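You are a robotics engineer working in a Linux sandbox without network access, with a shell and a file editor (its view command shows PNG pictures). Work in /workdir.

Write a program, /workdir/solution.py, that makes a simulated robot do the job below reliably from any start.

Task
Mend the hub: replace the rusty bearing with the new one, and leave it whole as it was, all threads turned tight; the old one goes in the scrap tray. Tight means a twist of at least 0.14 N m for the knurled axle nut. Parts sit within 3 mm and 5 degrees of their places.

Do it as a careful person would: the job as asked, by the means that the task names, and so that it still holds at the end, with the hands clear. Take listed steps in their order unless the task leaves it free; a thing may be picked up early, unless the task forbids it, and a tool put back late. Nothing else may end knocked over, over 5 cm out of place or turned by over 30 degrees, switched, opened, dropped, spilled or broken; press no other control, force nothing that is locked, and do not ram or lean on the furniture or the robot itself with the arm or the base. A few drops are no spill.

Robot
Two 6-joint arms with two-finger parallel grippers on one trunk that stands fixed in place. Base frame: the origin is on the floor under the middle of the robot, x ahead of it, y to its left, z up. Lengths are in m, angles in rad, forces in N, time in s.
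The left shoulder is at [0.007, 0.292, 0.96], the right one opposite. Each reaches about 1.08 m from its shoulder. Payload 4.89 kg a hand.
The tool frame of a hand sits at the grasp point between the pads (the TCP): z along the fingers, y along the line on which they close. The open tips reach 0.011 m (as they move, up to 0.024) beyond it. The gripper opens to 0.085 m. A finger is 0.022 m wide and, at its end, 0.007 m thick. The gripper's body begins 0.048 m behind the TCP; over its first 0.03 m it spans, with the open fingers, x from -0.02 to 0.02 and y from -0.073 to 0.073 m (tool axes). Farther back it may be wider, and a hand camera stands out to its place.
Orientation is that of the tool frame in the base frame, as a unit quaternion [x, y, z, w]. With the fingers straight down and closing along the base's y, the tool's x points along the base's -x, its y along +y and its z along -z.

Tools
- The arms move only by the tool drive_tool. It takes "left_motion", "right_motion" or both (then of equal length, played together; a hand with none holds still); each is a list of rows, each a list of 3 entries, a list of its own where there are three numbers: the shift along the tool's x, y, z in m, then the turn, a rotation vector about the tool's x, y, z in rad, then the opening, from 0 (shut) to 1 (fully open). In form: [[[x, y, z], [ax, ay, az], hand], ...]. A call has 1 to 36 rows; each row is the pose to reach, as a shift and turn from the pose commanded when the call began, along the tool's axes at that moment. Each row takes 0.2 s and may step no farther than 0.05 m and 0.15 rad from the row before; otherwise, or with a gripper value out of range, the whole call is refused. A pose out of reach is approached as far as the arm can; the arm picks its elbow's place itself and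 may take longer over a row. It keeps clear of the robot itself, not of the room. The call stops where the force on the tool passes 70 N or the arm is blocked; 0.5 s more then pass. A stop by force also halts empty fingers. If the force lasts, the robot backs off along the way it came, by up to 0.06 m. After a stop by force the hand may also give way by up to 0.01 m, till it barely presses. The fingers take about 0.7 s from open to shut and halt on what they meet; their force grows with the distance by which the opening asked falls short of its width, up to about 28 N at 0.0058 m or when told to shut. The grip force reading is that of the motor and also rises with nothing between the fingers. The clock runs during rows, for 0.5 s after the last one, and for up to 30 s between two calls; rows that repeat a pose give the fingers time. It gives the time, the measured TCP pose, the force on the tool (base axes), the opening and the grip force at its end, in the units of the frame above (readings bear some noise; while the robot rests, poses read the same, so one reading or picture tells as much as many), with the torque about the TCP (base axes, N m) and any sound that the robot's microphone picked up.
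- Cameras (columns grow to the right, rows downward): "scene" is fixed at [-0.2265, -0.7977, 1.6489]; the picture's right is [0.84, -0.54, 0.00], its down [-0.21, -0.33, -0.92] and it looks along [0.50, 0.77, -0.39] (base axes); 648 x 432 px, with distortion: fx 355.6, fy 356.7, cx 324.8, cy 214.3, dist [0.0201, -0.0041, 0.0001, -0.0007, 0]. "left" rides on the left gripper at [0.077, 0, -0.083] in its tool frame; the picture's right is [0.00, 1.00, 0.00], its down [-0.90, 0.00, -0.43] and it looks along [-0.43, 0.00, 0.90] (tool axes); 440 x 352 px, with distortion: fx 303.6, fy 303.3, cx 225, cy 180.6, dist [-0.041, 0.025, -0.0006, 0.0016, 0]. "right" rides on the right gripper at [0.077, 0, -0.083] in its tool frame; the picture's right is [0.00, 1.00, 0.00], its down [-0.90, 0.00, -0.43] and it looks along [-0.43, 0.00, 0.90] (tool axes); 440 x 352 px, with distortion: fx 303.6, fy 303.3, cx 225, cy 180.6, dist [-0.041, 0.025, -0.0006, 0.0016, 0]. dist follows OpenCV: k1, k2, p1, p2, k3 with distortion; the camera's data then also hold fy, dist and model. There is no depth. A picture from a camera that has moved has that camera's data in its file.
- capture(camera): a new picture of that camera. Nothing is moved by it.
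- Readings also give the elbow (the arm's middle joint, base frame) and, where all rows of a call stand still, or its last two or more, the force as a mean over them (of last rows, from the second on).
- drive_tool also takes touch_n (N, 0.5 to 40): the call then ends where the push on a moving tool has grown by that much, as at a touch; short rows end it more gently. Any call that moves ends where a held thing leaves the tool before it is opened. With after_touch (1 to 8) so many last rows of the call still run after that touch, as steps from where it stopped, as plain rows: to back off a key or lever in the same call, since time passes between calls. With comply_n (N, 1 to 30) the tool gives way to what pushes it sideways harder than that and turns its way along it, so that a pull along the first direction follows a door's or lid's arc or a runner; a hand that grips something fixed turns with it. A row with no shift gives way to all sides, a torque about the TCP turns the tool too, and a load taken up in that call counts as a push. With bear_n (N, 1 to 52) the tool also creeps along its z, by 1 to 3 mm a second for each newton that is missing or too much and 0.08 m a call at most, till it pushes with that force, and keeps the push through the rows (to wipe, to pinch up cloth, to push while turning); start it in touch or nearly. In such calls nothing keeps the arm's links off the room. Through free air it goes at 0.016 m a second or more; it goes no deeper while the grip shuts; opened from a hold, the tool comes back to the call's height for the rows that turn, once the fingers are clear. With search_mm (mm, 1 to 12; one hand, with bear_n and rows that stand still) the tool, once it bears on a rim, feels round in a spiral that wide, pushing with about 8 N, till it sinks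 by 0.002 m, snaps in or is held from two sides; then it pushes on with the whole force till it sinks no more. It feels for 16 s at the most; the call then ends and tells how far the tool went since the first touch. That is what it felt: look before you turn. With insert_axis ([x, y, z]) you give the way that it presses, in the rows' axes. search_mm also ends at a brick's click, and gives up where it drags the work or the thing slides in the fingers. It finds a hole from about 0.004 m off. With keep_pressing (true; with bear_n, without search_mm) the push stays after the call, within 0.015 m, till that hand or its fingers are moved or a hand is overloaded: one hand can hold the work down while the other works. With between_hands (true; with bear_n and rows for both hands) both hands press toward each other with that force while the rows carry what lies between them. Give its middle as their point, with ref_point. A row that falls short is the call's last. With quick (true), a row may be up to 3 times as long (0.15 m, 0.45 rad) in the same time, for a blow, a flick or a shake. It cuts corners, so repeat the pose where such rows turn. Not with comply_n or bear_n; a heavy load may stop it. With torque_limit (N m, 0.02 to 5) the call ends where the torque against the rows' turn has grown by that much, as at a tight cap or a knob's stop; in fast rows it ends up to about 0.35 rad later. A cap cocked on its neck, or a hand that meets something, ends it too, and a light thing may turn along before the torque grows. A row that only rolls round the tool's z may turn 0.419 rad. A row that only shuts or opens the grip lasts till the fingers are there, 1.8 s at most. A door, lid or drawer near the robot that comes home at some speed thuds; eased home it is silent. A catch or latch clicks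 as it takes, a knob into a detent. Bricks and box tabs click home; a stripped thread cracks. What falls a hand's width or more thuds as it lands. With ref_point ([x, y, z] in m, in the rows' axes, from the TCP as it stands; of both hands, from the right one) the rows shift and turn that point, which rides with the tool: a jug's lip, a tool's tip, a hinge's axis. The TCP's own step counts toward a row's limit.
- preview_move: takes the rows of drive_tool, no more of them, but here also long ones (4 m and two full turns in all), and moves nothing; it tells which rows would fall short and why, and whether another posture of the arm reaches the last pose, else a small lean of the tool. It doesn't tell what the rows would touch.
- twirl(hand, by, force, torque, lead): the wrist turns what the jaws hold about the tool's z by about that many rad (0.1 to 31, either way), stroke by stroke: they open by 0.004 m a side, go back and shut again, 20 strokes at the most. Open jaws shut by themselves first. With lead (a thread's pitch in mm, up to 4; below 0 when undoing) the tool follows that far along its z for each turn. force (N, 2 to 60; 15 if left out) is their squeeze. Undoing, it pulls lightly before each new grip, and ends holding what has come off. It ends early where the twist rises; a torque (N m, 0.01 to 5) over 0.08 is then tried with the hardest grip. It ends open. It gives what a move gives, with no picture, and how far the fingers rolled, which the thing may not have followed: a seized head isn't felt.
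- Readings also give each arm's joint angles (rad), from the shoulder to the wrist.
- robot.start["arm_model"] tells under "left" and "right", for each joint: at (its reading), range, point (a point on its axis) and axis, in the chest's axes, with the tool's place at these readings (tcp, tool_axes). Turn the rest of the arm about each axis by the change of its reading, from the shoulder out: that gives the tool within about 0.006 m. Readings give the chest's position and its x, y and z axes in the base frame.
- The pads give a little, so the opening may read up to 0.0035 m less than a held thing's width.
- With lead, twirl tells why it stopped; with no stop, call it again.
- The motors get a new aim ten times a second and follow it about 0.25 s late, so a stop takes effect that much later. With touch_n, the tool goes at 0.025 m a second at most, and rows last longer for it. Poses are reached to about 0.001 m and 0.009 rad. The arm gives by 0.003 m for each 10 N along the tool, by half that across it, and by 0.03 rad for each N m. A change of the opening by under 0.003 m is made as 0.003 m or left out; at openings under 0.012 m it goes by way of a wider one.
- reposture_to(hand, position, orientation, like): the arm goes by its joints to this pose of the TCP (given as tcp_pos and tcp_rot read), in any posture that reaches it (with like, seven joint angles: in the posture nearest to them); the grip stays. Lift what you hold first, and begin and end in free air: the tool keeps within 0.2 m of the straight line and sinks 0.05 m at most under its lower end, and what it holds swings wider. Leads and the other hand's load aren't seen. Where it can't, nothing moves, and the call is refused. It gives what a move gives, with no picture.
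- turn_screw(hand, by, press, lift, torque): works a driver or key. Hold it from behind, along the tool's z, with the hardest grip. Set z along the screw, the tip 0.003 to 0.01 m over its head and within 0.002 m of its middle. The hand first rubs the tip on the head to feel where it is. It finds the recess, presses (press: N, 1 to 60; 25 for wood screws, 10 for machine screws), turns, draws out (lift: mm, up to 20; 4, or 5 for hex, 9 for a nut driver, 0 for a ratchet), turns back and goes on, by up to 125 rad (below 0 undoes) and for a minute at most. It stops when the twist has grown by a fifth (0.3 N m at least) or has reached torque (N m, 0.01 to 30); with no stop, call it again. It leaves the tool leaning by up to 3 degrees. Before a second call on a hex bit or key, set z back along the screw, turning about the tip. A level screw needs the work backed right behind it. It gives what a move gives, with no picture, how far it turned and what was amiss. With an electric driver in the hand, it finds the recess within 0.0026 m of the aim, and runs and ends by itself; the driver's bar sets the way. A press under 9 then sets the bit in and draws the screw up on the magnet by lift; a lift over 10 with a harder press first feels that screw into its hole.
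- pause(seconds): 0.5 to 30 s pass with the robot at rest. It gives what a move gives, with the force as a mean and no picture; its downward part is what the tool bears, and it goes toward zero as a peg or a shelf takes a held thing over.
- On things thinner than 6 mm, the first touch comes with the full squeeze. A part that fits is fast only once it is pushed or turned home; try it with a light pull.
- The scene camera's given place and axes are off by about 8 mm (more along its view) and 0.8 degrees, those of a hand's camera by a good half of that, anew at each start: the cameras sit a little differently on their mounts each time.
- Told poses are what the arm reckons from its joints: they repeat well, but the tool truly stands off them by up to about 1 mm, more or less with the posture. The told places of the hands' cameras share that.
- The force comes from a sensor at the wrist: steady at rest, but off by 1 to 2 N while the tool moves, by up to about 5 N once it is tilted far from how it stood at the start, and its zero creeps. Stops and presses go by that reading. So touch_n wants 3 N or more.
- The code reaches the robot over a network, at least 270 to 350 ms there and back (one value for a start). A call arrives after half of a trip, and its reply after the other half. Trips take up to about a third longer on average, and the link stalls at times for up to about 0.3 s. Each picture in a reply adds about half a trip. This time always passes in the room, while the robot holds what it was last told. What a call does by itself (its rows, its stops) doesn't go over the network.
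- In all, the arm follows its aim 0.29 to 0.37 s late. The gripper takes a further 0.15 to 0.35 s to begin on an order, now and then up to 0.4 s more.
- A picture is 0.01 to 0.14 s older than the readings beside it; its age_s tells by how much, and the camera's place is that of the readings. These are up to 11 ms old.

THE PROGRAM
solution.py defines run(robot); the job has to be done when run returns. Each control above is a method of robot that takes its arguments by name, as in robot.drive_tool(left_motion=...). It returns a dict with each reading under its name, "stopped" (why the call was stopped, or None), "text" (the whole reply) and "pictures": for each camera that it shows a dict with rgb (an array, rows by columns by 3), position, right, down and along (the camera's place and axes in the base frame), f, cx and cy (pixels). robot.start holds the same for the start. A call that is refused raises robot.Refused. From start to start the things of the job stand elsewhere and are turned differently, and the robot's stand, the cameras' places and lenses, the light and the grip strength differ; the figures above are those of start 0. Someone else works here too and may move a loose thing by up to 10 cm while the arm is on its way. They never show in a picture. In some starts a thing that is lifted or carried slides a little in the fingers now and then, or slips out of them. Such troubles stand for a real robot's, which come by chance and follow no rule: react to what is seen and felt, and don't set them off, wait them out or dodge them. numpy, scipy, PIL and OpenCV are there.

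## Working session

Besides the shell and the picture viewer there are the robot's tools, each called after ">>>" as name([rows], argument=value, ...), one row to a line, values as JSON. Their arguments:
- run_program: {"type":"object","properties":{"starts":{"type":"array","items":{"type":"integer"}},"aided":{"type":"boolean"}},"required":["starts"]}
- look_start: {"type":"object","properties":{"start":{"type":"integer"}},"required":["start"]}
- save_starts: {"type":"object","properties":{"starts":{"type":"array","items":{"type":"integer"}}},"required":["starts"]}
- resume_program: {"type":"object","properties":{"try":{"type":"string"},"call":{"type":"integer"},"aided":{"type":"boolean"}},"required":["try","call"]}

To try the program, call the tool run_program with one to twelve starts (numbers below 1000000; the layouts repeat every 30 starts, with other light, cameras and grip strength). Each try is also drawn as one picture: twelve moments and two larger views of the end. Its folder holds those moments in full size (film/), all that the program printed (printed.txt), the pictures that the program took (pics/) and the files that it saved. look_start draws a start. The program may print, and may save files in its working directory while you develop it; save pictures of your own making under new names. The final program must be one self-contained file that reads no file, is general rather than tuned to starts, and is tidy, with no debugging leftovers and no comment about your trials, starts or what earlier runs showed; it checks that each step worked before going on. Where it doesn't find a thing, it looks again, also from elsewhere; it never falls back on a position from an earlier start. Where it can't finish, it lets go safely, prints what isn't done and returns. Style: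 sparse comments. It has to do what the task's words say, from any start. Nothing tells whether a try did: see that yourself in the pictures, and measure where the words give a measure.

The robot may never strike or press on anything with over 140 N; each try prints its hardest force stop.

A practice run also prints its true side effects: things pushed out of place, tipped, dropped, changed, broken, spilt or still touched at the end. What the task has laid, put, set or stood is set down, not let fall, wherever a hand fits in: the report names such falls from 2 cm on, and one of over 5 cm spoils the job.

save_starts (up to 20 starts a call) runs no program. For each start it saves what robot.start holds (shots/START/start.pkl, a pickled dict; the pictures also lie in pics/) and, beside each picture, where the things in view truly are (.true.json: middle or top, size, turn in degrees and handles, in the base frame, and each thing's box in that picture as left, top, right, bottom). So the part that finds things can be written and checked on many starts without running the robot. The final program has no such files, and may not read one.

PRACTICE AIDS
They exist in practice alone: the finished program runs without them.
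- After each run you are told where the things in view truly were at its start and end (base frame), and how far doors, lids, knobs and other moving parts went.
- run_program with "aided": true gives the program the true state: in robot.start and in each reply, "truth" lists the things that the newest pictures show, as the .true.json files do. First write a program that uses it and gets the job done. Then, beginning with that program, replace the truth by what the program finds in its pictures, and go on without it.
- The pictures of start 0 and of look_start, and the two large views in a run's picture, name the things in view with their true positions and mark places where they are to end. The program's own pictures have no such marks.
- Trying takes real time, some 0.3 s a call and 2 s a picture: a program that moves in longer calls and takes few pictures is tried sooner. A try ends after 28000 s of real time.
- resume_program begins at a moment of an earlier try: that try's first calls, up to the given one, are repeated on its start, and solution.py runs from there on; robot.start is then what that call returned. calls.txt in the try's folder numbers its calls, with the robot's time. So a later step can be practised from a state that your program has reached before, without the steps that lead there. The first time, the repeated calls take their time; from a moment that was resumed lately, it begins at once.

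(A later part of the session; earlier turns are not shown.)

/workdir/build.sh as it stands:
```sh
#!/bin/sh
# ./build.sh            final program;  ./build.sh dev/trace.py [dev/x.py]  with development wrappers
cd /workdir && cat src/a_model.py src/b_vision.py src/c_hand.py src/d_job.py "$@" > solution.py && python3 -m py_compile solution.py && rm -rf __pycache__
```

```bash
cd /workdir && sed -n 1,330p src/d_job.py
```

```text
# ---------------------------------------------------------------- finding things

CELL = 0.002
CLOSE, WIDE = 0.2, 0.33   # heights of the TCP over the top for a look
LOOKOUTS = [((-0.03, 0), 0), ((0.08, 0.14), 0), ((0.06, -0.15), 0), ((-0.1, 0.15), 0), ((-0.1, -0.15), 0),
            ((0.2, 0.22), 0), ((0.05, 0), -1.3), ((0.05, 0), 1.3), ((-0.05, 0.15), -1.3), ((-0.05, -0.15), 1.3)]
GOOD, FAIR = 0.55, 0.3


class Bench:
    """What is known of the things on the top, and the looks that keep it true."""

    def __init__(self, robot):
        self.right, self.left = Hand(robot, 'right'), Hand(robot, 'left')
        self.hand = self.right
        self.at = {}

    @property
    def hub(self):
        return self.at[VISE].foot

    @property
    def top(self):
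        return self.hub[2]

    def on_axle(self, body):
        return bool(body.shape.seat) and apart(body.middle, self.hub) < 0.005 and not body.grounded

    def seated(self, body):
        off = abs(body.foot[2] - self.top - body.shape.seat)
        return self.on_axle(body) and off < (0.0025 if body.shape == NUT else 0.004)

    def in_tray(self, body):
        tray = self.at.get(TRAY)
        return bool(tray) and np.all(np.abs((body.middle - tray.middle) @ tray.rot) < (0.034, 0.042, 0.012))

    def stack(self):
        return [self.at[VISE], self.at[AXLE], *(body for body in self.at.values() if self.on_axle(body))]

    def others(self, shape=None):
        absent = (shape, self.hand.load and self.hand.load.shape)
        return [replace(body, shape=TRAY_WALLS) if body.shape == TRAY else body
                for body in self.at.values() if body.shape not in absent]

    def overlook(self, point, height, yaw=0.0, pitch=0.0, side=0.0):
        """Take a picture of a point, leaning toward it if it is too far; None if out of reach."""
        hand = self.hand
        outward = unit((point - hand.pivots[0]) * FLAT)
        for lean in (0, 0.2, 0.4, 0.56):
            rot = spin(np.cross(outward, Z) * lean) @ pointing(yaw, pitch)
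            eye, ray = rot @ (CAMERA_AT + Y * side), rot @ (Z - 0.36 * X)
            tcp = point - eye - ray * (point[2] - eye[2] - self.top - height) / ray[2]
            if ray[2] < -0.5 and hand.solve(tcp, rot):
                hand.go(tcp, rot, None if hand.load else FULL_OPENING)
                return hand.look()
        return None

    def find_hub(self):
        """Find the whole hub from high up, at whatever height it stands."""
        hand, chest = self.hand, self.hand.pivots[0, 2]
        for x, y in ((0.55, -0.15), (0.68, -0.15), (0.5, 0.1), (0.5, -0.4), (0.42, -0.15)):
            hand.go(np.array([x, y, chest + 0.28]), DOWN)
            view, found = hand.look(), []
            for z in chest - np.array([0.01, 0.06, 0.11, 0.16, 0.21]):
                for point, yaw in product(view.blobs('blue', z + 0.02, (), (0.003, 0.02)), (0, 0.8, 1.6, 2.4)):
                    group = [Body(s, point + Z * (s.seat - 0.02), spin(Z * yaw)) for s in (VISE, AXLE, SHELL, COVER, NUT)]
                    share = fit([view], group, (), (0.02, 0.02, 0.03), (0, 0, 0.3), reaches=(16, 10, 6, 4, 2))
                    found.append((share * colour_match([view], group[2], group[3:]), group))
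            score, group = max(found, key=lambda f: f[0], default=(0, None))
            if score > 0.45:
                self.at = {body.shape: body for body in group}
                return view
        raise Failure('the hub was not found')

    def calibrate(self, views=(), height_known=True):
        """Find how the hand's camera sits on its mount, from views of the vise all round."""
        views = list(views)
        for height, yaw, pitch in ((0.22, 0, 0), (0.19, 1.4, 0), (0.19, -1.4, 0), (0.2, 0, 0.45), (0.19, 0, 0)):
            views += filter(None, [self.overlook(self.hub + Z * 0.09, height, yaw, pitch)])
        self.fit_camera(views, 0 if height_known else 0.01)
        return views

    def fit_camera(self, views, rise):
        group = self.stack()
        share = fit(views, group, [b for b in self.others() if b not in group], (0.01, 0.01, rise), (0, 0, 0.05),
                    camera=True, reaches=(20, 12, 8, 4, 2, 2))
        if share < 0.5:
            raise Mishap('the pictures of the hub do not agree')
        self.hand.calibrated = True

    def map_top(self):
        """Map the bare part of the top, and from it the foot of the leaflet behind."""
        xs, ys = np.arange(-0.26, 0.32, CELL), np.arange(-0.36, 0.36, CELL)
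        self.grid = self.hub + np.stack(np.meshgrid(xs, ys, 0, indexing='ij'), -1)[:, :, 0]
        around = np.abs(apart(self.grid, self.hub) - 0.095) < 0.015
        bare = np.zeros_like(around)
        for offset, yaw in LOOKOUTS[:3]:
            view = self.overlook(self.hub + (*offset, 0), WIDE, yaw)
            if view:
                plain = cv2.erode(view.plain(self.grid).astype(np.uint8), np.ones((3, 3)))
                labels = cv2.connectedComponents(plain, connectivity=4)[1]
                bare |= labels == 1 + np.argmax(np.bincount(labels[around], minlength=2)[1:])
        if not bare.any():
            raise Mishap('no bare place was seen')
        self.room = cv2.distanceTransform(np.pad(bare, 1).astype(np.uint8), cv2.DIST_L2, 5)[1:-1, 1:-1] * CELL
        self.bounds = self.grid[bare].min(0) - 0.02, self.grid[bare].max(0) + (0.06, 0.03, 0)
        back = xs[len(xs) - 1 - np.argmax(bare[::-1], 0)]
        foot = np.median(back[(ys > -0.12) & (ys < 0.05)]) + 0.003
        end = ys[(ys > 0) & (back > foot + 0.02)].min(initial=ys[-1])
        self.at[LEAFLET] = Body(LEAFLET, self.hub + (foot, end, 0), spin(Y * LEAFLET_LEAN))

    def candidates(self, view, shape):
        """Places on the top where the thing's colour shows."""
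        colour = 'dark' if shape == NUT else shape.colour
        hiding = [body for body in self.at.values() if body.shape != shape and (
            body.shape == LEAFLET or colour in ('black', 'dark') or colour == 'yellow' and body.shape in (TRAY, AXLE))]
        face = 1.3e-4 if shape == NUT else 2 * shape.radius * max(shape.height, 1.4 * shape.radius)
        points = view.blobs(colour, self.top + min(shape.height / 2, 0.02), hiding, (0.08 * face, 3 * face))
        points = [p for p in points if np.all((p > self.bounds[0])[:2] & (p < self.bounds[1])[:2])]
        last = self.at.get(shape, self.at[VISE]).foot
        return sorted(points, key=lambda p: apart(p, last))[:4]

    def judge(self, views, body):
        """Fit a guess to the views, within the freedom that its support leaves, and score it."""
        shape, others = body.shape, self.others(body.shape)
        if shape == VISE:
            riders = [replace(b, foot=body.foot + (b.foot - self.hub), rot=body.rot) for b in self.stack()[1:]]
            others = [b for b in others if b not in self.stack()] + riders
        if shape.boxes:
            share = fit(views, [body], others, (0.01, 0.01, 0), (0, 0, 0.2))
        elif body.grounded:
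            body.foot, body.rot = body.middle * FLAT + Z * self.top, np.eye(3)
            body.foot[2] += TRAY_FLOOR * self.in_tray(body)
            share = fit(views, [body], others, (0.008, 0.008, 0))
        elif self.on_axle(body):
            body.foot, body.rot = self.hub * FLAT + Z * body.foot[2], np.eye(3)
            share = fit(views, [body], others, (0, 0, 0.003), reaches=(5, 3, 2))
        else:
            share = fit(views, [body], others, 0.008, 0.15)
            if body.rot[2, 2] < 0:
                body.foot, body.rot = 2 * body.middle - body.foot, body.rot @ spin(X * np.pi)
        in_sight = np.mean(np.concatenate([view.shows(body.rims(view.eye)[0][0], others) for view in views]))
        return share * (min(1, colour_match(views, body, others) / 0.45) * min(1, in_sight / 0.45)) ** 2

    def recognise(self, views, shape):
        """The thing as the views show it, or None: where expected, else standing elsewhere, else askew."""
        expected = [replace(self.at[shape])] if shape in self.at else []
        if shape.seat and views[0].shows(self.hub + Z * shape.seat):
            rises = np.arange(0, 0.017, 0.002) if shape == NUT else (0,)
            expected += [Body(shape, self.hub + Z * (shape.seat + rise), np.eye(3)) for rise in rises]
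        seen = [(view, point) for view in views for point in self.candidates(view, shape)]
        standing = [Body(shape, point * FLAT + Z * self.top, spin(Z * yaw), True)
                    for (_, point), yaw in product(seen, (0, 0.8, 1.6, 2.4) if shape.boxes else (0,))]
        askew = self.odd_guesses(seen, shape) if shape.seat and shape != NUT else ()
        best, found = FAIR, None
        for guesses in (expected, standing, askew):
            for guess in guesses:
                score = self.judge(views, guess) - 0.2 * (guess.tilt > 0.01)
                if score > best:
                    best, found = score, guess
            if best > (0.9 if shape.boxes else GOOD):
                break
        return found

    def odd_guesses(self, seen, shape):
        """The part leaning or on its side, wherever two views' rays to its colour meet."""
        for (first, a), (second, b) in product(seen, seen):
            if id(first) < id(second):
                rays = np.stack([a - first.eye, second.eye - b], -1)
                along = np.linalg.lstsq(rays, second.eye - first.eye, rcond=None)[0]
                middle = first.eye + rays[:, 0] * along[0]
                if np.linalg.norm(middle - second.eye + rays[:, 1] * along[1]) < 0.008 and middle[2] > self.top - 0.01:
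                    for turn in (np.zeros(3), *circle(6) * 0.55, *circle(8) * 1.1, *circle(12)[:6] * np.pi / 2):
                        yield Body(shape, middle - spin(turn)[:, 2] * shape.height / 2, spin(turn))

    def inspect(self, shape, point, yaw=0.0):
        """Look closely from two sides for the thing near a point, and note what else has moved."""
        for _ in range(2):
            at_hub = apart(point, self.hub) < 0.06
            views = [self.overlook(point, CLOSE, yaw, 0, 0.035), self.overlook(point, CLOSE, yaw, 0.45 * at_hub, -0.035)]
            if None in views:
                return None
            if at_hub and shape != VISE:
                self.note(self.recognise(views, VISE) or self.locate(VISE))
            body = self.recognise(views, shape)
            if body is None:
                return None
            self.note(body)
            if apart(body.middle, point) < 0.03:
                break
            point = body.middle
        for other in list(self.at.values()):
            if other.grounded and other.shape not in (shape, VISE) and not self.still_there(views[0], other):
                self.note(self.recognise(views, other.shape) or other)
        return body

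    def still_there(self, view, body):
        """False only if the place is in plain sight and the thing is not in it."""
        others = self.others(body.shape)
        seen = view.shows(body.rims(view.eye)[-1][0], others)
        return seen.sum() < max(0.8 * len(seen), 20) or colour_match([view], body, others) > 0.15

    def note(self, body):
        if body.shape == VISE:
            if apart(body.foot, self.hub) < 0.0013:
                return
            for rider in self.stack()[1:]:
                rider.foot = rider.foot + body.foot - self.hub
            self.at[AXLE].rot = body.rot
        self.at[body.shape] = body

    def locate(self, shape):
        """Find a thing: where it last was, or else from further and further places."""
        body = shape in self.at and self.inspect(shape, self.at[shape].middle)
        for offset, yaw in LOOKOUTS:
            view = not body and self.overlook(self.hub + (*offset, 0), WIDE, yaw)
            for point in self.candidates(view, shape)[:2] if view else ():
                body = body or self.inspect(shape, point, yaw)
        if not body:
            raise Failure(f'the {shape.name} was not found')
        return body


# ---------------------------------------------------------------- the job

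SLANT = 0.56   # a bearing is held aslant, or the palm would meet the axle before it is seated
ANY_PITCH = (0, SLANT / 2, SLANT, 0.8)
PLAY = 0.014   # how much wider than a part the fingers open
TWIST = 0.2    # N m that the nut must bear without turning
TRIES = 14


class Job(Bench):
    laid = run_down = tight = False

    def survey(self):
        self.left.rest()
        views = self.calibrate([self.find_hub()], height_known=False)
        self.map_top()
        rise = self.feel_top() - self.top
        for body in self.at.values():
            body.foot = body.foot + Z * rise
        self.fit_camera(views, 0)
        self.right.clear_z = self.left.clear_z = self.top + AXLE.height + 0.012
        self.locate(TRAY)
        self.locate(NEW)
        for shape in (RUSTY, SPACER):
            self.at[shape] = Body(shape, self.hub + Z * shape.seat, np.eye(3))

    def feel_top(self):
        hand, spot = self.hand, next(self.free_spots())
        hand.go(spot + Z * (tip_reach(0) + 0.01), DOWN, 0)
        if not hand.move(hand.aim - Z * 0.02, step=CREEP, touch_n=4):
            raise Mishap('the top was not felt where it was seen')
        return hand.tcp[2] - tip_reach(0)

    def free_spots(self):
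        """Bare places near the hub, the best first; a slanted hand needs room in front of things."""
        points, room = self.grid[::5, ::5] * FLAT + Z * self.top, self.room[::5, ::5]
        things = [body for body in self.others() if body.shape != LEAFLET]
        room = np.min([room, *(body.distance(points) for body in things)], axis=0)
        spacing = np.min([apart((points - body.middle) * (0.45, 1, 0), 0) for body in things], axis=0)
        worth = np.minimum(room, 0.065) + np.minimum(spacing, 0.085) - 0.15 * apart(points, self.hub)
        worth[(room < 0.035) | (points[..., 0] > self.hub[0] + 0.03)] = -1
        while worth.max() > -1:
            spot = points[np.unravel_index(worth.argmax(), worth.shape)]
            worth[apart(points, spot) < 0.035] = -1
            yield spot
        raise Failure('there is no free place on the top')

    def best_pose(self, hand, poses, opening, others):
        """Of poses (extra cost, tcp, rot) the most upright one that is clear of things, or None."""
        ranked = sorted(((extra + np.arccos(-rot[2, 2].clip(-1, 1)) + 0.3 * np.linalg.norm(rotvec(rot @ DOWN)), tcp, rot)
                         for extra, tcp, rot in poses), key=lambda pose: pose[0])
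        clear = []
        for cost, tcp, rot in ranked:
            if rot[2, 2] > -0.5 or len(clear) > 3 and cost > sorted(c[0] for c in clear)[3]:
                continue
            fingers, rest = hand.clearances(tcp, rot, opening, others, self.top)
            if fingers > 0.0005 and rest > 0.004:
                clear.append((cost + 150 * max(0, 0.004 - fingers) + 50 * max(0, 0.02 - rest), tcp, rot))
        for _, tcp, rot in sorted(clear, key=lambda pose: pose[0])[:6]:
            if hand is not self.hand or hand.reaches(tcp, rot):
                return tcp, rot
        return None

    def grip_for(self, hand, body, pitches):
        """The TCP, axes and opening with which to take a part by its sides, or None."""
        shape, poses = body.shape, []
        for pitch, heading, flip, inset in product(pitches, circle(24), (0, 1), (0, 0.004)):
            if flip and (not pitch or body.tilt < 0.1) or inset and body.tilt < 0.1 or pitch > SLANT and not flip:
                continue
            rot = body.rot @ pointing(np.arctan2(heading[1], heading[0]), pitch)
            lead = np.interp(pitch, (0, SLANT), (0.011, 0.003)) + inset
            corner = body.foot + body.rot @ (Z * (shape.height - shape.depth + inset / 2) - heading * lead)
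            poses.append((pitch / 2 + 50 * inset, corner - rot @ (0.011, 0, tip_reach(shape.width)),
                          rot @ spin(Z * np.pi * flip)))
        for play in (PLAY, PLAY / 2):
            pose = self.best_pose(hand, poses, shape.width + play, [*self.others(shape), body])
            if pose:
                return (*pose, shape.width + play)
        return None

    def pose_for(self, foot):
        """The pose in which the held part stands upright at a place, or None."""
        hand = self.hand
        rots = [spin(Z * yaw) @ hand.load.rot.T for yaw in np.arange(24) * np.pi / 12]
        poses = [(0, foot - rot @ hand.load.foot, rot) for rot in rots]
        return self.best_pose(hand, poses, hand.load.shape.width + PLAY, self.others())

    def use(self, hand):
        if hand is not self.hand:
            self.hand.rest()
            self.hand = hand
        if not hand.calibrated:
            self.calibrate()

    def reach_round(self, body, pitches=(0,)):
        """Bring the open fingers round a part."""
        hand, shape = self.hand, body.shape
        grip = self.grip_for(hand, body, pitches)
        if grip is None:
            raise Failure(f'there is no way to grip the {shape.name}')
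        tcp, rot, opening = grip
        hand.go(tcp + Z * 0.04, rot, opening)
        if body.grounded:
            view, near, others = hand.look(), replace(body), self.others(shape)
            fit([view], [near], others, (0.005, 0.005, 0))
```

```bash
cd /workdir && sed -n 330,620p src/d_job.py
```

```text
            fit([view], [near], others, (0.005, 0.005, 0))
            if colour_match([view], near, others) < 0.25 or apart(near.foot, body.foot) > 0.004:
                raise Mishap(f'the {shape.name} has been moved')
            tcp, body.foot = tcp + (near.foot - body.foot) / 2, (near.foot + body.foot) / 2
        if hand.move(tcp + Z * 0.004, step=0.003, touch_n=6):
            raise Mishap(f'something is in the way of the {shape.name}')
        hand.trim(tcp)

    def hold(self, body):
        hand = self.hand
        middle = hand.rot.T @ (body.middle - hand.tcp) * (1, 0, 1)
        rot = hand.aim_rot.T @ body.rot
        hand.load = Body(body.shape, middle - rot[:, 2] * body.shape.height / 2, rot)
        del self.at[body.shape]

    def take(self, body, pitches):
        self.reach_round(body, pitches)
        self.hand.move(opening=0)
        if abs(self.hand.width - body.shape.width) > 0.003:
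            raise Mishap(f'the {body.shape.name} was missed')
        on_axle = self.on_axle(body)
        self.hold(body)
        if on_axle:
            self.lift_off()

    def lift_off(self):
        hand = self.hand
        if hand.move(hand.aim * FLAT + Z * hand.crossing(hand.aim_rot), step=0.003, touch_n=9):
            self.let_go()
            raise Mishap('the part sticks on the axle')

    def let_go(self):
        hand = self.hand
        body, hand.load = hand.held(), None
        self.at[body.shape] = body
        hand.move(opening=body.shape.width + PLAY)

    def sits_true(self):
        """Look at the held part. If it has slid or tipped in the fingers, note how it sits now."""
        hand = self.hand
        view, was, body = hand.look(), hand.held(), hand.held()
        fit([view], [body], (), (0.003, 0.001, 0.003), (0, 0.1, 0), frame=hand.rot)
        slid, tipped = np.linalg.norm([body.middle - was.middle, body.rot[:, 2] - was.rot[:, 2]], axis=1)
        if colour_match([view], body, ()) < 0.2:
            return False
        if slid < 0.0045 and tipped < (0.16 if body.shape == NUT else 0.08):
            return True
        hand.load = Body(body.shape, hand.rot.T @ (body.foot - hand.tcp), hand.rot.T @ body.rot)
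        return False

    def set_down(self, spot, tray=None):
        """Stand the held part on a spot, by touch; False if the spot will not do."""
        hand, shape = self.hand, self.hand.load.shape
        for _ in range(2):
            pose = self.pose_for(spot)
            if pose is None:
                return False
            hand.go(pose[0] + Z * 0.05, pose[1])
            if self.sits_true():
                break
        if tray and not self.unmoved(tray):
            return False
        if not hand.move(pose[0] + Z * 0.012, step=0.004, touch_n=4):
            hand.move(pose[0] - Z * 0.012, step=CREEP, touch_n=4)
        early = hand.tcp[2] - pose[0][2]
        if not -0.011 < early < shape.depth:
            return False
        self.let_go()
        self.at[shape] = Body(shape, spot, np.eye(3), True)
        return True

    def put_aside(self):
        shape = self.hand.load.shape
        for spot in self.free_spots():
            if shape == NEW and not self.grip_for(self.right, Body(NEW, spot, np.eye(3)), (SLANT,)):
                continue
            if self.set_down(spot):
                return

    def take_anyhow(self, body):
        """Take a part with whichever hand can."""
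        shape = body.shape
        if self.on_axle(body):
            return self.take(body, (SLANT,) if shape in (RUSTY, NEW) else (0,))
        if not self.grip_for(self.hand, body, ANY_PITCH):
            self.use(self.left)
            body = self.locate(shape)
        return self.take(body, ANY_PITCH)

    def park(self, body):
        if body.shape == NUT and self.on_axle(body):
            self.unscrew(body)
        else:
            self.take_anyhow(body)
        if self.hand.load:
            self.put_aside()

    def unscrew(self, nut):
        """Give the nut some turns, and hold it if it comes off."""
        hand = self.hand
        self.reach_round(nut)
        if nut.foot[2] > self.top + NUT.seat + 0.01:
            start, opening = hand.aim, hand.opening
            hand.move(opening=0)
            if not hand.move(start + Z * 0.012, step=CREEP, touch_n=5):
                return self.hold(replace(nut, foot=nut.foot + Z * 0.012))
            hand.move(start, opening=opening)
        hand.twirl(by=-25, force=30, lead=-PITCH_MM)
        if hand.opening == 0:
            self.hold(replace(nut, foot=hand.tcp - Z * (tip_reach(NUT.width) + 0.003)))
            self.lift_off()

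    def scrap(self, body):
        self.locate(TRAY)
        self.laid = False
        self.take_anyhow(body)
        for _ in range(3):
            tray = self.at[TRAY]
            self.laid = self.set_down(tray.foot + Z * TRAY_FLOOR, tray)
            if self.laid:
                return
            self.locate(TRAY)
        raise Mishap('the tray was not reached')

    def unmoved(self, body):
        view, now, others = self.hand.look(), replace(body), [*self.others(body.shape), self.hand.held()]
        fit([view], [now], others, (0.005, 0.005, 0))
        return colour_match([view], now, others) > 0.3 and apart(now.foot, body.foot) < 0.005

    def bring_to_axle(self, body):
        """Take a part and hold it just over the axle; False if it first had to be laid ready."""
        hand, shape = self.hand, body.shape
        pitches = (SLANT,) if shape == NEW else (0,)
        if not body.grounded or not self.grip_for(hand, body, pitches):
            self.park(body)
            return False
        self.take(body, pitches)
        pose = self.pose_for(self.hub + Z * shape.seat)
        if pose is None:
            raise Mishap('the way to the axle is not clear')
        over = pose[0] + Z * (AXLE.height - shape.seat + 0.005)
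        hand.go(over + Z * 0.007, pose[1])
        if not self.sits_true():
            raise Mishap(f'the {shape.name} has shifted in the fingers')
        if not self.unmoved(self.at[VISE]):
            raise Mishap('the vise has been moved')
        hand.trim(over)
        return True

    def slide_down(self, goal):
        """Lower the held part over the axle till its foot rests at about that height."""
        hand, rot, stuck = self.hand, self.hand.aim_rot, 0
        while stuck < 3:
            foot = hand.held().foot
            start = hand.aim + hand.aim_rot @ hand.load.foot
            hand.move(start * FLAT + Z * (goal - 0.005) - rot @ hand.load.foot, rot, step=CREEP, touch_n=5)
            if hand.held().foot[2] < goal + 0.0055:
                return
            hand.search()
            stuck += hand.held().foot[2] > foot[2] - 0.008
        raise Mishap(f'the {hand.load.shape.name} does not go onto the axle')

    def mount(self, body):
        if self.bring_to_axle(body):
            self.slide_down(self.top + body.shape.seat)
            self.let_go()

    def screw_on(self, nut):
        """Take the nut one stage further: onto the axle, down its thread, or tight."""
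        hand = self.hand
        was_down, self.run_down = self.run_down, False
        if not self.on_axle(nut):
            if not self.bring_to_axle(nut):
                return
            self.slide_down(self.top + NUT.seat + 0.008)
            hand.search()
            self.at[NUT], hand.load = hand.held(), None
        elif was_down and not self.seated(nut):
            return self.until(NUT, lambda body: body.grounded, self.park)
        else:
            self.reach_round(nut)
        if was_down:
            self.tight = self.bears_twist()
        else:
            text = hand.twirl(by=25, force=20, lead=PITCH_MM, torque=0.26)
            self.run_down = 'twist' in text or self.seated(nut)
        hand.move(opening=NUT.width + PLAY)

    def bears_twist(self):
        """Turn the nut on by small steps till the wrist, at rest, feels the twist wanted."""
        hand, strong = self.hand, 0
        hand.move(hold=3)
        idle = hand.torque[2]
        hand.move(opening=0)
        for _ in range(50):
            hand.move(rot=hand.aim_rot @ spin(Z * 0.01), hold=2)
            strong += hand.torque[2] - idle > TWIST
            if strong == 2:
                return True
        return False

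    def recover(self):
        """Get the hand empty and clear, setting down what it still holds."""
        hand = self.hand
        for _ in range(3):
            try:
                if hand.load and abs(hand.width - hand.load.shape.width) < 0.005:
                    self.put_aside()
                elif hand.load:
                    below = hand.held().foot * FLAT + Z * self.top
                    self.at[hand.load.shape], hand.load = Body(hand.load.shape, below, np.eye(3), True), None
                hand.move(opening=max(hand.width + 0.005, 0.046))
                hand.move(hand.aim * FLAT + Z * max(hand.aim[2], hand.crossing(hand.aim_rot)), step=0.02)
                return
            except Mishap as trouble:
                print(f'Setback: {trouble}.')
        raise Failure('the hand could not be freed')

    def attempt(self, step):
        try:
            step()
            return True
        except (Mishap, self.hand.robot.Refused) as trouble:
            print(f'Setback: {trouble}.')
            self.recover()
            return False

    def until(self, shape, there, act):
        """Look for a part and act on it, till a look shows it where it belongs."""
        def step():
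            nonlocal done
            self.use(self.right)
            body = self.locate(shape)
            done = there(body)
            if not done:
                act(body)

        done = False
        for _ in range(TRIES):
            self.attempt(step)
            if done:
                return
        raise Failure(f'the {shape.name} could not be brought to its place')

    def do(self, to_do):
        if not any(self.attempt(self.survey) for _ in range(3)):
            raise Failure('the hub could not be measured')
        while to_do:
            self.until(*to_do[0][1:])
            to_do.pop(0)

    def steps(self):
        def parked(body):
            return body.grounded

        def scrapped(body):
            return self.in_tray(body) and (self.laid or not self.grip_for(self.right, body, ANY_PITCH))

        def tight(body):
            return self.tight and self.seated(body)

        return [*((f'take off the {s.name}', s, parked, self.park) for s in (NUT, COVER, SHELL, SPACER)),
                ('take off the rusty bearing', RUSTY, scrapped, self.scrap),
                *((f'fit the {s.name}', s, self.seated, self.mount) for s in (NEW, SPACER, SHELL, COVER)),
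                ('tighten the axle nut', NUT, tight, self.screw_on),
                ('leave the rusty bearing in the scrap tray', RUSTY, scrapped, self.scrap)]


def run(robot):
    job = Job(robot)
    to_do = job.steps()
    try:
        job.do(to_do)
        print('The hub is mended.')
    except Failure as reason:
        print(f'Stopped, as {reason}. Not done:', '; '.join(step[0] for step in to_do) + '.')
    try:
        if job.hand.load:
            job.recover()
        job.hand.rest()
    except (Mishap, Failure, robot.Refused) as reason:
        print(f'The hand could not be put away: {reason}.')
```

```bash
cd /workdir; cat dev/trace.py dev/drops.py dev/quiet.py dev/replay.py dev/lg.sh dev/ed.py; ls runs | tail -30
```

```text
# ================================================================ DEV TRACE
import pickle as _pk, time as _tm, traceback as _tb, builtins as _bi
np.set_printoptions(precision=4, suppress=True, linewidth=200)
_LOG = open('log.txt', 'w')
_S = dict(t=0.0, depth=0, shots=[], truth={}, job=None, hooks=[])
def _log(*a): _bi.print('%6.1f' % _S['t'], '  ' * _S['depth'], *a, file=_LOG, flush=True)
def print(*a):
    _bi.print('[%.0f]' % _S['t'], *a); _log('PRINT', *a)
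_TN = {'axle nut': 'knurled axle nut'}
def _fmt(a):
    if isinstance(a, Body):
        s = '<%s %s tilt %.2f%s' % (a.shape.name, a.foot, a.tilt, ' G' if a.grounded else '')
        t = _S['truth'].get(_TN.get(a.shape.name, a.shape.name))
        if t is not None and a.shape.seat: s += ' err_mm %s' % np.round((a.middle - t) * 1000, 1)
        return s + '>'
    if isinstance(a, Shape): return a.name
    if isinstance(a, View): return 'view'
    if isinstance(a, Hand): return a.side
    if isinstance(a, np.ndarray) and a.shape == (3, 3): return 'R(z=%s y=%s)' % (np.round(a[:, 2], 2), np.round(a[:, 1], 2))
    if isinstance(a, (tuple, list)): return '(' + ', '.join(map(_fmt, a[:6])) + ')'
    if callable(a): return 'fn'
    if isinstance(a, float): return '%.4f' % a
    return str(a)
def _wrap(cls, name, quiet=False):
    f = getattr(cls, name)
    def g(self, *a, **k):
        if not quiet: _log(name, *map(_fmt, a), *('%s=%s' % (n, _fmt(v)) for n, v in k.items()))
        _S['depth'] += 1; c = _tm.process_time()
        try: r = f(self, *a, **k)
        except Exception as e:
            _S['depth'] -= 1; _log('!', name, type(e).__name__, e); raise
        _S['depth'] -= 1
        if r is not None or quiet: _log('=', name, _fmt(r), 'cpu %.1f' % (_tm.process_time() - c))
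        return r
    setattr(cls, name, g)
class _Proxy:
    def __init__(s, r): s.r, s.start, s.Refused, s.n = r, r.start, r.Refused, 0
    def __getattr__(s, name):
        f = getattr(s.r, name)
        def g(**k):
            r = f(**k); s.n += 1
            if name == 'drive_tool': _S['drive'] = s.n
            _S['t'] = r.get('t', _S['t']) or _S['t']
            for t in r.get('truth') or []: _S['truth'][t['name']] = np.array(t['centre']) if 'centre' in t else None; _S.setdefault('full', {})[t['name']] = (_S['t'], t)
            side = k.get('hand') or k.get('camera') or ('left' if 'left_motion' in k else 'right')
            if name == 'capture':
                j = _S['job']; h = getattr(j, side)
                _S['shots'].append(dict(tag='%.0f' % _S['t'], pic={**r['pictures'][side], 'rgb': cv2.imencode('.png', r['pictures'][side]['rgb'])[1]}, p=h.tcp, w=h.width, truth=r.get('truth'), side=side,
                                        mount=h.mount.copy(), at=[(b.shape.name, b.foot.copy(), b.rot.copy(), b.grounded) for b in j.at.values()],
                                        load=h.load and (h.load.shape.name, h.load.foot.copy(), h.load.rot.copy())))
                _log('#%d capture' % s.n, len(_S['shots']) - 1)
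            elif name == 'preview_move': _log('#%d preview' % s.n, [l for l in r['text'].split('\n') if 'reach' in l or 'short' in l][:2])
            else:
                o = {a: b for a, b in k.items() if 'motion' not in a and a not in ('hand', 'insert_axis')}
                x = [l[:200] for l in r['text'].split('\n') if l and not l.startswith(('left_', 'right_', 'chest', 't:', 'right joints', 'left joints', 'truth'))]
                if o or r['stopped'] or 'sound' in r['text'] or _S.get('all'):
                    _log('#%d' % s.n, name, o, 'p', r[side + '_tcp_pos'], 'F', r[side + '_ft_force'], 'Tz', r[side + '_ft_torque'][2], 'w', r[side + '_gripper_width'],
                         ' | '.join(x).replace('the force on the tool changed by as much as was asked; the commanded pose now lies on the row', 'TOUCH')[:420])
            return r
        return g
for _n in '''find_hub calibrate map_top inspect locate survey feel_top grip_for pose_for use reach_round take lift_off let_go sits_true set_down put_aside
 park unscrew scrap unmoved bring_to_axle slide_down mount screw_on bears_twist recover until'''.split():
    if hasattr(Job, _n): _wrap(Job, _n)
_j = Job.judge
def _jj(self, views, body):
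    r = _j(self, views, body)
    if r > 0.2: _log('= judge %.2f' % r, _fmt(body))
    return r
Job.judge = _jj
_u = Job.until
def _uu(self, shape, *a):
    if shape in (NEW, RUSTY, NUT) and not _S.get('resumed'):
        st = dict(at=[(b.shape.name, b.foot, b.rot, b.grounded) for b in self.at.values()], grid=self.grid, room=self.room, bounds=self.bounds,
                  model={k: self.hand.robot.start[k] for k in ('arm_model', 'chest position', 'chest axes')}, call=_S['drive'],
                  hands={h.side: {k: getattr(h, k) for k in ('mount', 'calibrated', 'aim', 'aim_rot', 'opening', 'clear_z')} for h in (self.right, self.left)})
        _pk.dump(st, open('state_%d.pkl' % _S['drive'], 'wb')); _log('STATE', shape.name, _S['drive'])
    return _u(self, shape, *a)
Job.until = _uu
_init = Job.__init__
def _i(self, r): _S['job'] = self; _init(self, r)
Job.__init__ = _i
_run = run
def run(robot):
    try: globals().get('_experiment', _run)(_Proxy(robot))
    except Exception: _bi.print(_tb.format_exc()); _log(_tb.format_exc())
    finally:
        [_pk.dump(_S['shots'][k:k + 100], open('shots%02d.pkl' % (k // 100), 'wb')) for k in range(0, len(_S['shots']), 100)]; _bi.print('end t %.0f cpu %.0f pics %d' % (_S['t'], _tm.process_time(), len(_S['shots'])))
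def _experiment(robot):
    job = Job(robot); hand = job.right
    rng = np.random.default_rng(int(robot.start['right_tcp_pos'][0] * 1e4 + robot.start['pictures']['right']['f'] * 100))
    job.survey(); steps = job.steps(); out = open('drops.txt', 'w')
    def trials(shapes, count):
        shapes = list(shapes)
        for k in range(count):
            if not shapes: return
            shape = shapes[k % len(shapes)]
            try:
                job.until(shape, lambda b: b.grounded, job.park)
                if not job.attempt(lambda: job.take(job.at[shape], (SLANT,) if shape in (NEW, RUSTY) else (0,))): continue
                pose = job.pose_for(job.hub + Z * (AXLE.height + 0.012))
                if not job.attempt(lambda: hand.go(*pose)): continue
            except Failure as e:
                _bi.print('SKIP', shape.name, e, file=out, flush=True); shapes.remove(shape); job.recover(); continue
            spot = job.at[TRAY].foot if shape == RUSTY else next(job.free_spots())
            way = unit((spot - job.hub) * FLAT); v = rng.choice([0.2, 0.03]); d = rng.uniform(0.02, 0.12)
            n = max(1, int(round(d / (v * 0.2)))); rows = []
            for i in range(1, n + 4):
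                hand.opening = 0 if i < n else shape.width + 0.008
                rows.append(hand.row(hand.aim + way * v * 0.2 * i, hand.aim_rot))
            at = job.hub + way * d; hand.load = None; hand.drive(rows[-36:]); t0 = _S['t']
            job.at[shape] = Body(shape, at, np.eye(3), True)
            _log('DROP', shape.name, v, d)
            robot.pause(seconds=2); job.recover()
            res = ''
            try:
                b = job.locate(shape); res = 'found moved %.3f z %.3f tilt %.2f G%d' % (apart(b.middle, at), b.middle[2] - job.top, b.tilt, b.grounded)
                tr = _S['full'].get(_TN.get(shape.name, shape.name)); res += ' | true %s tilt %s' % (np.array(tr[1]['centre']) - job.hub, tr[1].get('tilt'))
                if not b.grounded or apart(b.middle, job.hub) > 0.2 or job.in_tray(b):
                    job.attempt(lambda: job.park(b)); job.until(shape, lambda b: b.grounded, job.park); res += ' | restood'
                    tr = _S['full'].get(_TN.get(shape.name, shape.name)); res += ' tilt %s' % tr[1].get('tilt')
            except Failure as e:
                tr = _S['full'].get(_TN.get(shape.name, shape.name))
                res += ' FAIL %s | last true t %.0f %s tilt %s' % (e, tr[0], np.array(tr[1]['centre']) - job.hub, tr[1].get('tilt')); shapes.remove(shape); job.recover()
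                if 'not found' in str(e): job.at.pop(shape, None)
            _bi.print('%5.0f %-14s v %.2f d %.3f' % (t0, shape.name, v, d), res, file=out, flush=True)
    for s in steps[:2]: job.until(*s[1:])
    trials((NUT, COVER), 10)
    for s in steps[2:4]: job.until(*s[1:])
    job.until(RUSTY, lambda b: b.grounded, job.park)
    trials((SHELL, SPACER, NEW, RUSTY), 16)
    job.hand.rest()
def print(*a): _log('PRINT', *a)
import pickle, time, sys, glob
sys.path.insert(0, '/workdir/dev')
from shots import sheet, load
for f in ('a_model','b_vision','c_hand','d_job'): exec(open('/workdir/src/%s.py'%f).read())
np.set_printoptions(precision=4, suppress=True, linewidth=170)
SH = {s.name: s for s in (NUT, COVER, SHELL, SPACER, RUSTY, NEW, VISE, AXLE, TRAY, LEAFLET)}
class R0:
    start = pickle.load(open('/workdir/shots/0/start.pkl', 'rb'))
def job_at(s):
    j = Job(R0())
    j.at = {SH[n]: Body(SH[n], f.copy(), r.copy(), g) for n, f, r, g in s['at']}
    j.hand.load = s['load'] and Body(SH[s['load'][0]], s['load'][1], s['load'][2])
    j.bounds = j.hub + (-0.22, -0.32, 0), j.hub + (0.3, 0.33, 0)
    return j
def view(s): return View(s['pic'], np.array(s['p']), s['w'], s['mount'].copy())
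def truth(s, shape):
    for t in s['truth'] or []:
        if t['name'].endswith(shape.name): return np.array(t['centre'])
def draw(v, bodies, others=(), k=3, crop=None, size=60):
    im = np.clip(255 * (v.rgb / 1.6) ** 0.75, 0, 255).astype(np.uint8)
    im = cv2.resize(im, None, fx=k, fy=k, interpolation=cv2.INTER_CUBIC)
    for b in bodies:
        p = np.vstack([r[0] for r in b.rims(v.eye)])
        p = p[v.shows(p, [x for x in (*bodies, *others) if x is not b])]
        for u in v.project(p): cv2.circle(im, tuple(np.round(((u + 0.5) * k - 0.5) * 8).astype(int)), 8, (0, 255, 0), -1, cv2.LINE_AA, 3)
    if crop is not None:
        c = np.clip(v.project(crop).astype(int), size, np.array([440, 352]) - size) * k
        im = im[c[1] - size * k:c[1] + size * k, c[0] - size * k:c[0] + size * k]
    return im
#!/bin/sh
# lg.sh RUNDIR FROM TO : compact log
awk -v a=${2:-0} -v b=${3:-99999} '$1>=a && $1<=b' $1/log.txt | grep -v "= judge\|capture\|preview\| locate \|  inspect\|  grip_for\|  pose_for\|  use \|  unmoved\|= set_down True\|  sits_true\|= sits_true True\|= unmoved True\|  mount <\|  bring_to_axle\|  screw_on <\|  scrap <\|  unscrew <\|^ *[0-9.]* *! \|  reach_round\|  take <\|  park <\|  let_go\|  lift_off" | sed "s/'s line, as far along as the tool got//; s/stopped in row/row/; s/ (right hand)//; s/ cpu [0-9.]*//; s/drive_tool //; s/   */ /g" | cut -c1-${4:-230}
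class Ed:
    def __init__(s, p): s.p = '/workdir/src/' + p; s.s = open(s.p).read()
    def sub(s, a, b):
        assert s.s.count(a) == 1, (s.s.count(a), a)
        s.s = s.s.replace(a, b); return s
    def span(s, a, b, new):
        assert s.s.count(a) == 1, (s.s.count(a), a)
        i = s.s.index(a); j = s.s.index(b, i + 1)
        s.s = s.s[:i] + new + s.s[j:]; return s
    def save(s): open(s.p, 'w').write(s.s)
014_start45
014_start46
014_start50
014_start56
014_start58
015_start35
015_start46
016_start14
017_start0
017_start14
018_start32
018_start33
018_start36
018_start37
018_start39
018_start43
018_start56
018_start74
019_start32
019_start38
019_start45
019_start49
019_start54
019_start59
020_start61
020_start63
020_start65
020_start70
020_start76
020_start81
```

```bash
cd /workdir && ./build.sh && cp -r src src_bak_019 && for d in runs/020_*; do echo "== $d"; cat $d/drops.txt | cut -c1-220; done
```

```text
== runs/020_start61
  524 dust cover     v 0.20 d 0.024  FAIL the dust cover was not found | last true t 709 [-0.3767  0.2346 -0.8448] tilt 180
  756 axle nut       v 0.03 d 0.096 found moved 0.015 z 0.007 tilt 0.00 G1 | true [-0.0827 -0.0644  0.0062] tilt 0
  821 axle nut       v 0.20 d 0.112 found moved 0.015 z 0.007 tilt 0.00 G1 | true [-0.0997 -0.0724  0.0062] tilt 0
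  864 axle nut       v 0.20 d 0.053 found moved 0.020 z 0.007 tilt 0.00 G1 | true [-0.0647 -0.0354  0.0062] tilt 180
 1137 hub shell      v 0.20 d 0.052  FAIL the hub shell was not found | last true t 1190 [-0.2807  0.2526 -0.8218] tilt 90
 1228 new bearing    v 0.20 d 0.070 found moved 0.090 z 0.005 tilt 0.00 G1 | true [-0.0337  0.1206  0.0042] tilt 180
 1304 spacer sleeve  v 0.20 d 0.054  FAIL the spacer sleeve was not found | last true t 1470 [-0.5787 -0.3904 -0.8418] tilt 90
 1551 new bearing    v 0.03 d 0.115 found moved 0.155 z 0.005 tilt 0.00 G1 | true [-0.1007 -0.0974  0.0042] tilt 180
 1600 rusty bearing  v 0.03 d 0.086 found moved 0.016 z 0.005 tilt 0.00 G1 | true [ 0.0203 -0.0704  0.0112] tilt 31
 1643 new bearing    v 0.03 d 0.059 found moved 0.030 z 0.005 tilt 0.00 G1 | true [-0.0557 -0.0014  0.0112] tilt 151
SKIP new bearing there is no way to grip the new bearing
== runs/020_start63
  470 dust cover     v 0.03 d 0.025 found moved 0.225 z -0.004 tilt 1.22 G0 | true [-0.48   -0.1268 -0.8013] tilt 113 FAIL there is no way to grip the dust cover | last true t 470 [-0.4797 -0.1266 -0.8013] tilt 113
  883 axle nut       v 0.20 d 0.024 found moved 0.110 z 0.007 tilt 0.00 G1 | true [-0.0927  0.1704  0.0067] tilt 0
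  926 axle nut       v 0.20 d 0.037 found moved 0.066 z 0.007 tilt 0.00 G1 | true [-0.0927  0.1704  0.0067] tilt 0
  976 axle nut       v 0.20 d 0.107 found moved 0.014 z 0.007 tilt 0.00 G1 | true [-0.0927  0.1704  0.0067] tilt 0
 1015 axle nut       v 0.03 d 0.026 found moved 0.082 z 0.007 tilt 0.00 G1 | true [-0.0927  0.1704  0.0067] tilt 0
 1061 axle nut       v 0.03 d 0.027  FAIL the axle nut was not found | last true t 470 [-0.0927  0.1704  0.0067] tilt 0
 1371 hub shell      v 0.20 d 0.119 found moved 0.143 z 0.035 tilt 0.00 G1 | true [ 0.0003 -0.0006  0.0817] tilt 0 | restood tilt 0
== runs/020_start65
  488 axle nut       v 0.20 d 0.078 found moved 0.044 z 0.007 tilt 0.00 G1 | true [-0.0732 -0.0828  0.0069] tilt 180
  534 dust cover     v 0.03 d 0.025 found moved 0.058 z 0.005 tilt 0.00 G1 | true [-0.0212  0.0812  0.0059] tilt 0
  581 axle nut       v 0.20 d 0.086 found moved 0.014 z 0.007 tilt 0.00 G1 | true [-0.0712 -0.0288  0.0069] tilt 180
  632 dust cover     v 0.03 d 0.113 found moved 0.002 z 0.005 tilt 0.00 G1 | true [-0.0672 -0.0888  0.0059] tilt 0
  678 axle nut       v 0.03 d 0.114 found moved 0.099 z 0.007 tilt 0.00 G1 | true [0.0688 0.0972 0.0069] tilt 0
  738 dust cover     v 0.03 d 0.072 found moved 0.036 z 0.005 tilt 0.00 G1 | true [-0.0962 -0.0218  0.0059] tilt 0
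  783 axle nut       v 0.03 d 0.036 found moved 0.287 z 0.007 tilt 0.00 G1 | true [-4.5392  0.9432 -0.8301] tilt 90 | restood tilt 90
  924 dust cover     v 0.03 d 0.088 found moved 0.011 z 0.005 tilt 0.00 G1 | true [-0.0782 -0.0548  0.0059] tilt 0
  982 dust cover     v 0.20 d 0.117 found moved 0.009 z 0.005 tilt 0.00 G1 | true [-0.1092 -0.0638  0.0059] tilt 0
 1185 hub shell      v 0.20 d 0.101  FAIL the hub shell was not found | last true t 1237 [-0.6182 -0.1558 -0.8211] tilt 90
 1272 new bearing    v 0.03 d 0.041  FAIL the new bearing was not found | last true t 1355 [-0.5082 -0.1058 -0.8451] tilt 0
 1390 spacer sleeve  v 0.03 d 0.064 found moved 0.002 z 0.025 tilt 0.00 G1 | true [-0.0562  0.0312  0.0249] tilt 0
 1435 rusty bearing  v 0.03 d 0.024 found moved 0.007 z 0.041 tilt 0.13 G0 | true [ 0.0058 -0.0298  0.0419] tilt 13 | restood tilt 0
 1536 spacer sleeve  v 0.20 d 0.071 found moved 0.035 z 0.009 tilt 1.49 G0 | true [-0.0672 -0.0658  0.0089] tilt 90 | restood tilt 176
 1636 rusty bearing  v 0.20 d 0.068 found moved 0.031 z 0.005 tilt 0.00 G1 | true [ 0.0158 -0.0968  0.0049] tilt 0
 1682 spacer sleeve  v 0.03 d 0.048 found moved 0.046 z 0.012 tilt 1.49 G0 | true [-0.0862  0.0122  0.0089] tilt 90 | restood tilt 180
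 1785 rusty bearing  v 0.03 d 0.035 found moved 0.103 z 0.005 tilt 0.00 G1 | true [0.0998 0.0072 0.0139] tilt 138
 1831 spacer sleeve  v 0.03 d 0.077 found moved 0.001 z 0.025 tilt 0.00 G1 | true [-0.0672  0.0402  0.0249] tilt 180
SKIP rusty bearing there is no way to grip the rusty bearing
 1884 spacer sleeve  v 0.03 d 0.058 found moved 0.109 z 0.007 tilt 1.55 G0 | true [-0.1562  0.0582  0.0089] tilt 90 | restood tilt 172
 2031 spacer sleeve  v 0.03 d 0.073 found moved 0.118 z 0.010 tilt 1.41 G0 | true [-0.0816  0.1527  0.0089] tilt 90 | restood tilt 0
 2140 spacer sleeve  v 0.03 d 0.058 found moved 0.096 z 0.025 tilt 0.00 G1 | true [-0.1286 -0.0053  0.0089] tilt 90
== runs/020_start70
  523 axle nut       v 0.20 d 0.036  FAIL the axle nut was not found | last true t 649 [-0.718  -0.3604 -0.843 ] tilt 180
  687 dust cover     v 0.20 d 0.053 found moved 0.022 z 0.005 tilt 0.00 G1 | true [-0.067  -0.0184  0.006 ] tilt 0
 1050 hub shell      v 0.20 d 0.077  FAIL the hub shell was not found | last true t 1109 [-1.279  -0.1584 -0.821 ] tilt 90
 1148 new bearing    v 0.03 d 0.111 found moved 0.020 z 0.005 tilt 0.00 G1 | true [-0.084  -0.0994  0.005 ] tilt 180
 1190 rusty bearing  v 0.20 d 0.044 found moved 0.140 z 0.005 tilt 0.00 G1 | true [-0.027  -0.1774  0.005 ] tilt 0
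 1241 spacer sleeve  v 0.03 d 0.120 found moved 0.004 z 0.025 tilt 0.00 G1 | true [-0.1     0.0596  0.025 ] tilt 0
 1282 new bearing    v 0.03 d 0.096 found moved 0.030 z 0.005 tilt 0.00 G1 | true [0.     0.0006 0.162 ] tilt 180
 1325 rusty bearing  v 0.20 d 0.020 found moved 0.067 z 0.005 tilt 0.00 G1 | true [-0.027  -0.1774  0.005 ] tilt 0
 1371 spacer sleeve  v 0.20 d 0.054 found moved 0.040 z 0.025 tilt 0.00 G1 | true [-0.1     0.0596  0.025 ] tilt 0
 1418 new bearing    v 0.20 d 0.026  FAIL the new bearing was not found | last true t 1278 [0.     0.0006 0.162 ] tilt 180
 1571 rusty bearing  v 0.20 d 0.105 found moved 0.034 z 0.005 tilt 0.00 G1 | true [-0.027  -0.1774  0.005 ] tilt 0
 1643 rusty bearing  v 0.03 d 0.041 found moved 0.065 z 0.005 tilt 0.00 G1 | true [-0.027  -0.1774  0.005 ] tilt 0
 1743 spacer sleeve  v 0.03 d 0.037 found moved 0.086 z 0.010 tilt 1.50 G0 | true [-0.1     0.0596  0.025 ] tilt 0 | restood tilt 0
 1843 rusty bearing  v 0.20 d 0.042 found moved 0.096 z 0.005 tilt 0.00 G1 | true [-0.027  -0.1774  0.005 ] tilt 0
 1890 spacer sleeve  v 0.03 d 0.099 found moved 0.132 z 0.008 tilt 1.50 G0 | true [-0.1     0.0596  0.025 ] tilt 0 | restood tilt 0
 1986 rusty bearing  v 0.03 d 0.100 found moved 0.071 z 0.005 tilt 0.00 G1 | true [-0.027  -0.1774  0.005 ] tilt 0
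== runs/020_start76
  512 axle nut       v 0.20 d 0.064 found moved 0.064 z 0.150 tilt 0.00 G0 | true [-0.0831 -0.097   0.0146] tilt 90 | restood tilt 90
SKIP axle nut there is no way to grip the axle nut
  688 dust cover     v 0.20 d 0.083 found moved 0.011 z 0.005 tilt 0.00 G1 | true [-0.0831 -0.044   0.0056] tilt 0
  725 dust cover     v 0.03 d 0.038 found moved 0.289 z 0.015 tilt 1.33 G0 | true [-0.9341 -0.493  -0.8444] tilt 0 | restood tilt 0
SKIP dust cover there is no way to grip the dust cover
 1395 hub shell      v 0.20 d 0.087 found moved 0.156 z 0.030 tilt 1.57 G0 | true [-0.1521  0.091   0.0286] tilt 90 | restood tilt 0
 1584 spacer sleeve  v 0.20 d 0.086 found moved 0.006 z 0.025 tilt 0.00 G1 | true [-0.0726  0.0351  0.0246] tilt 0
 1625 new bearing    v 0.03 d 0.076 found moved 0.014 z 0.005 tilt 0.00 G1 | true [-0.0175  0.0704  0.0156] tilt 90
 1756 rusty bearing  v 0.03 d 0.085 found moved 0.019 z 0.005 tilt 0.00 G1 | true [ 0.0225 -0.0666  0.0126] tilt 37
 1803 hub shell      v 0.20 d 0.045  FAIL the hub shell was not found | last true t 1862 [-1.0425 -0.8706 -0.8214] tilt 90
SKIP rusty bearing there is no way to grip the rusty bearing
 1921 spacer sleeve  v 0.20 d 0.074 found moved 0.040 z 0.008 tilt 1.49 G0 | true [-0.0065  0.1014  0.0086] tilt 90 | restood tilt 171
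SKIP new bearing there is no way to grip the new bearing
 2292 spacer sleeve  v 0.20 d 0.049 found moved 0.077 z 0.016 tilt 1.25 G0 | true [0.061  0.0344 0.0156] tilt 72 FAIL there is no way to grip the spacer sleeve | last true t 2323 [0.061  0.0344 0.0156] tilt 72
== runs/020_start81
  481 axle nut       v 0.20 d 0.084 found moved 0.103 z 0.007 tilt 0.00 G1 | true [-0.525   0.0569 -0.7974] tilt 0
SKIP axle nut the axle nut was not found
  872 dust cover     v 0.03 d 0.120 found moved 0.001 z 0.005 tilt 0.00 G1 | true [-0.103  -0.0611  0.0056] tilt 0
  916 dust cover     v 0.03 d 0.083 found moved 0.100 z 0.005 tilt 0.00 G1 | true [-0.113   0.0499  0.0056] tilt 0
  962 dust cover     v 0.20 d 0.103 found moved 0.023 z 0.005 tilt 0.00 G1 | true [-0.11   -0.0611  0.0056] tilt 0
 1001 dust cover     v 0.03 d 0.049 found moved 0.109 z 0.022 tilt 1.57 G0 | true [-0.051   0.0829  0.0186] tilt 90 | restood tilt 0
 1215 dust cover     v 0.03 d 0.034 found moved 0.058 z 0.005 tilt 0.00 G1 | true [ 0.0002 -0.0003  0.1616] tilt 180
 1260 dust cover     v 0.20 d 0.043 found moved 0.101 z 0.005 tilt 0.00 G1 | true [-0.1368  0.0097  0.0056] tilt 0
```

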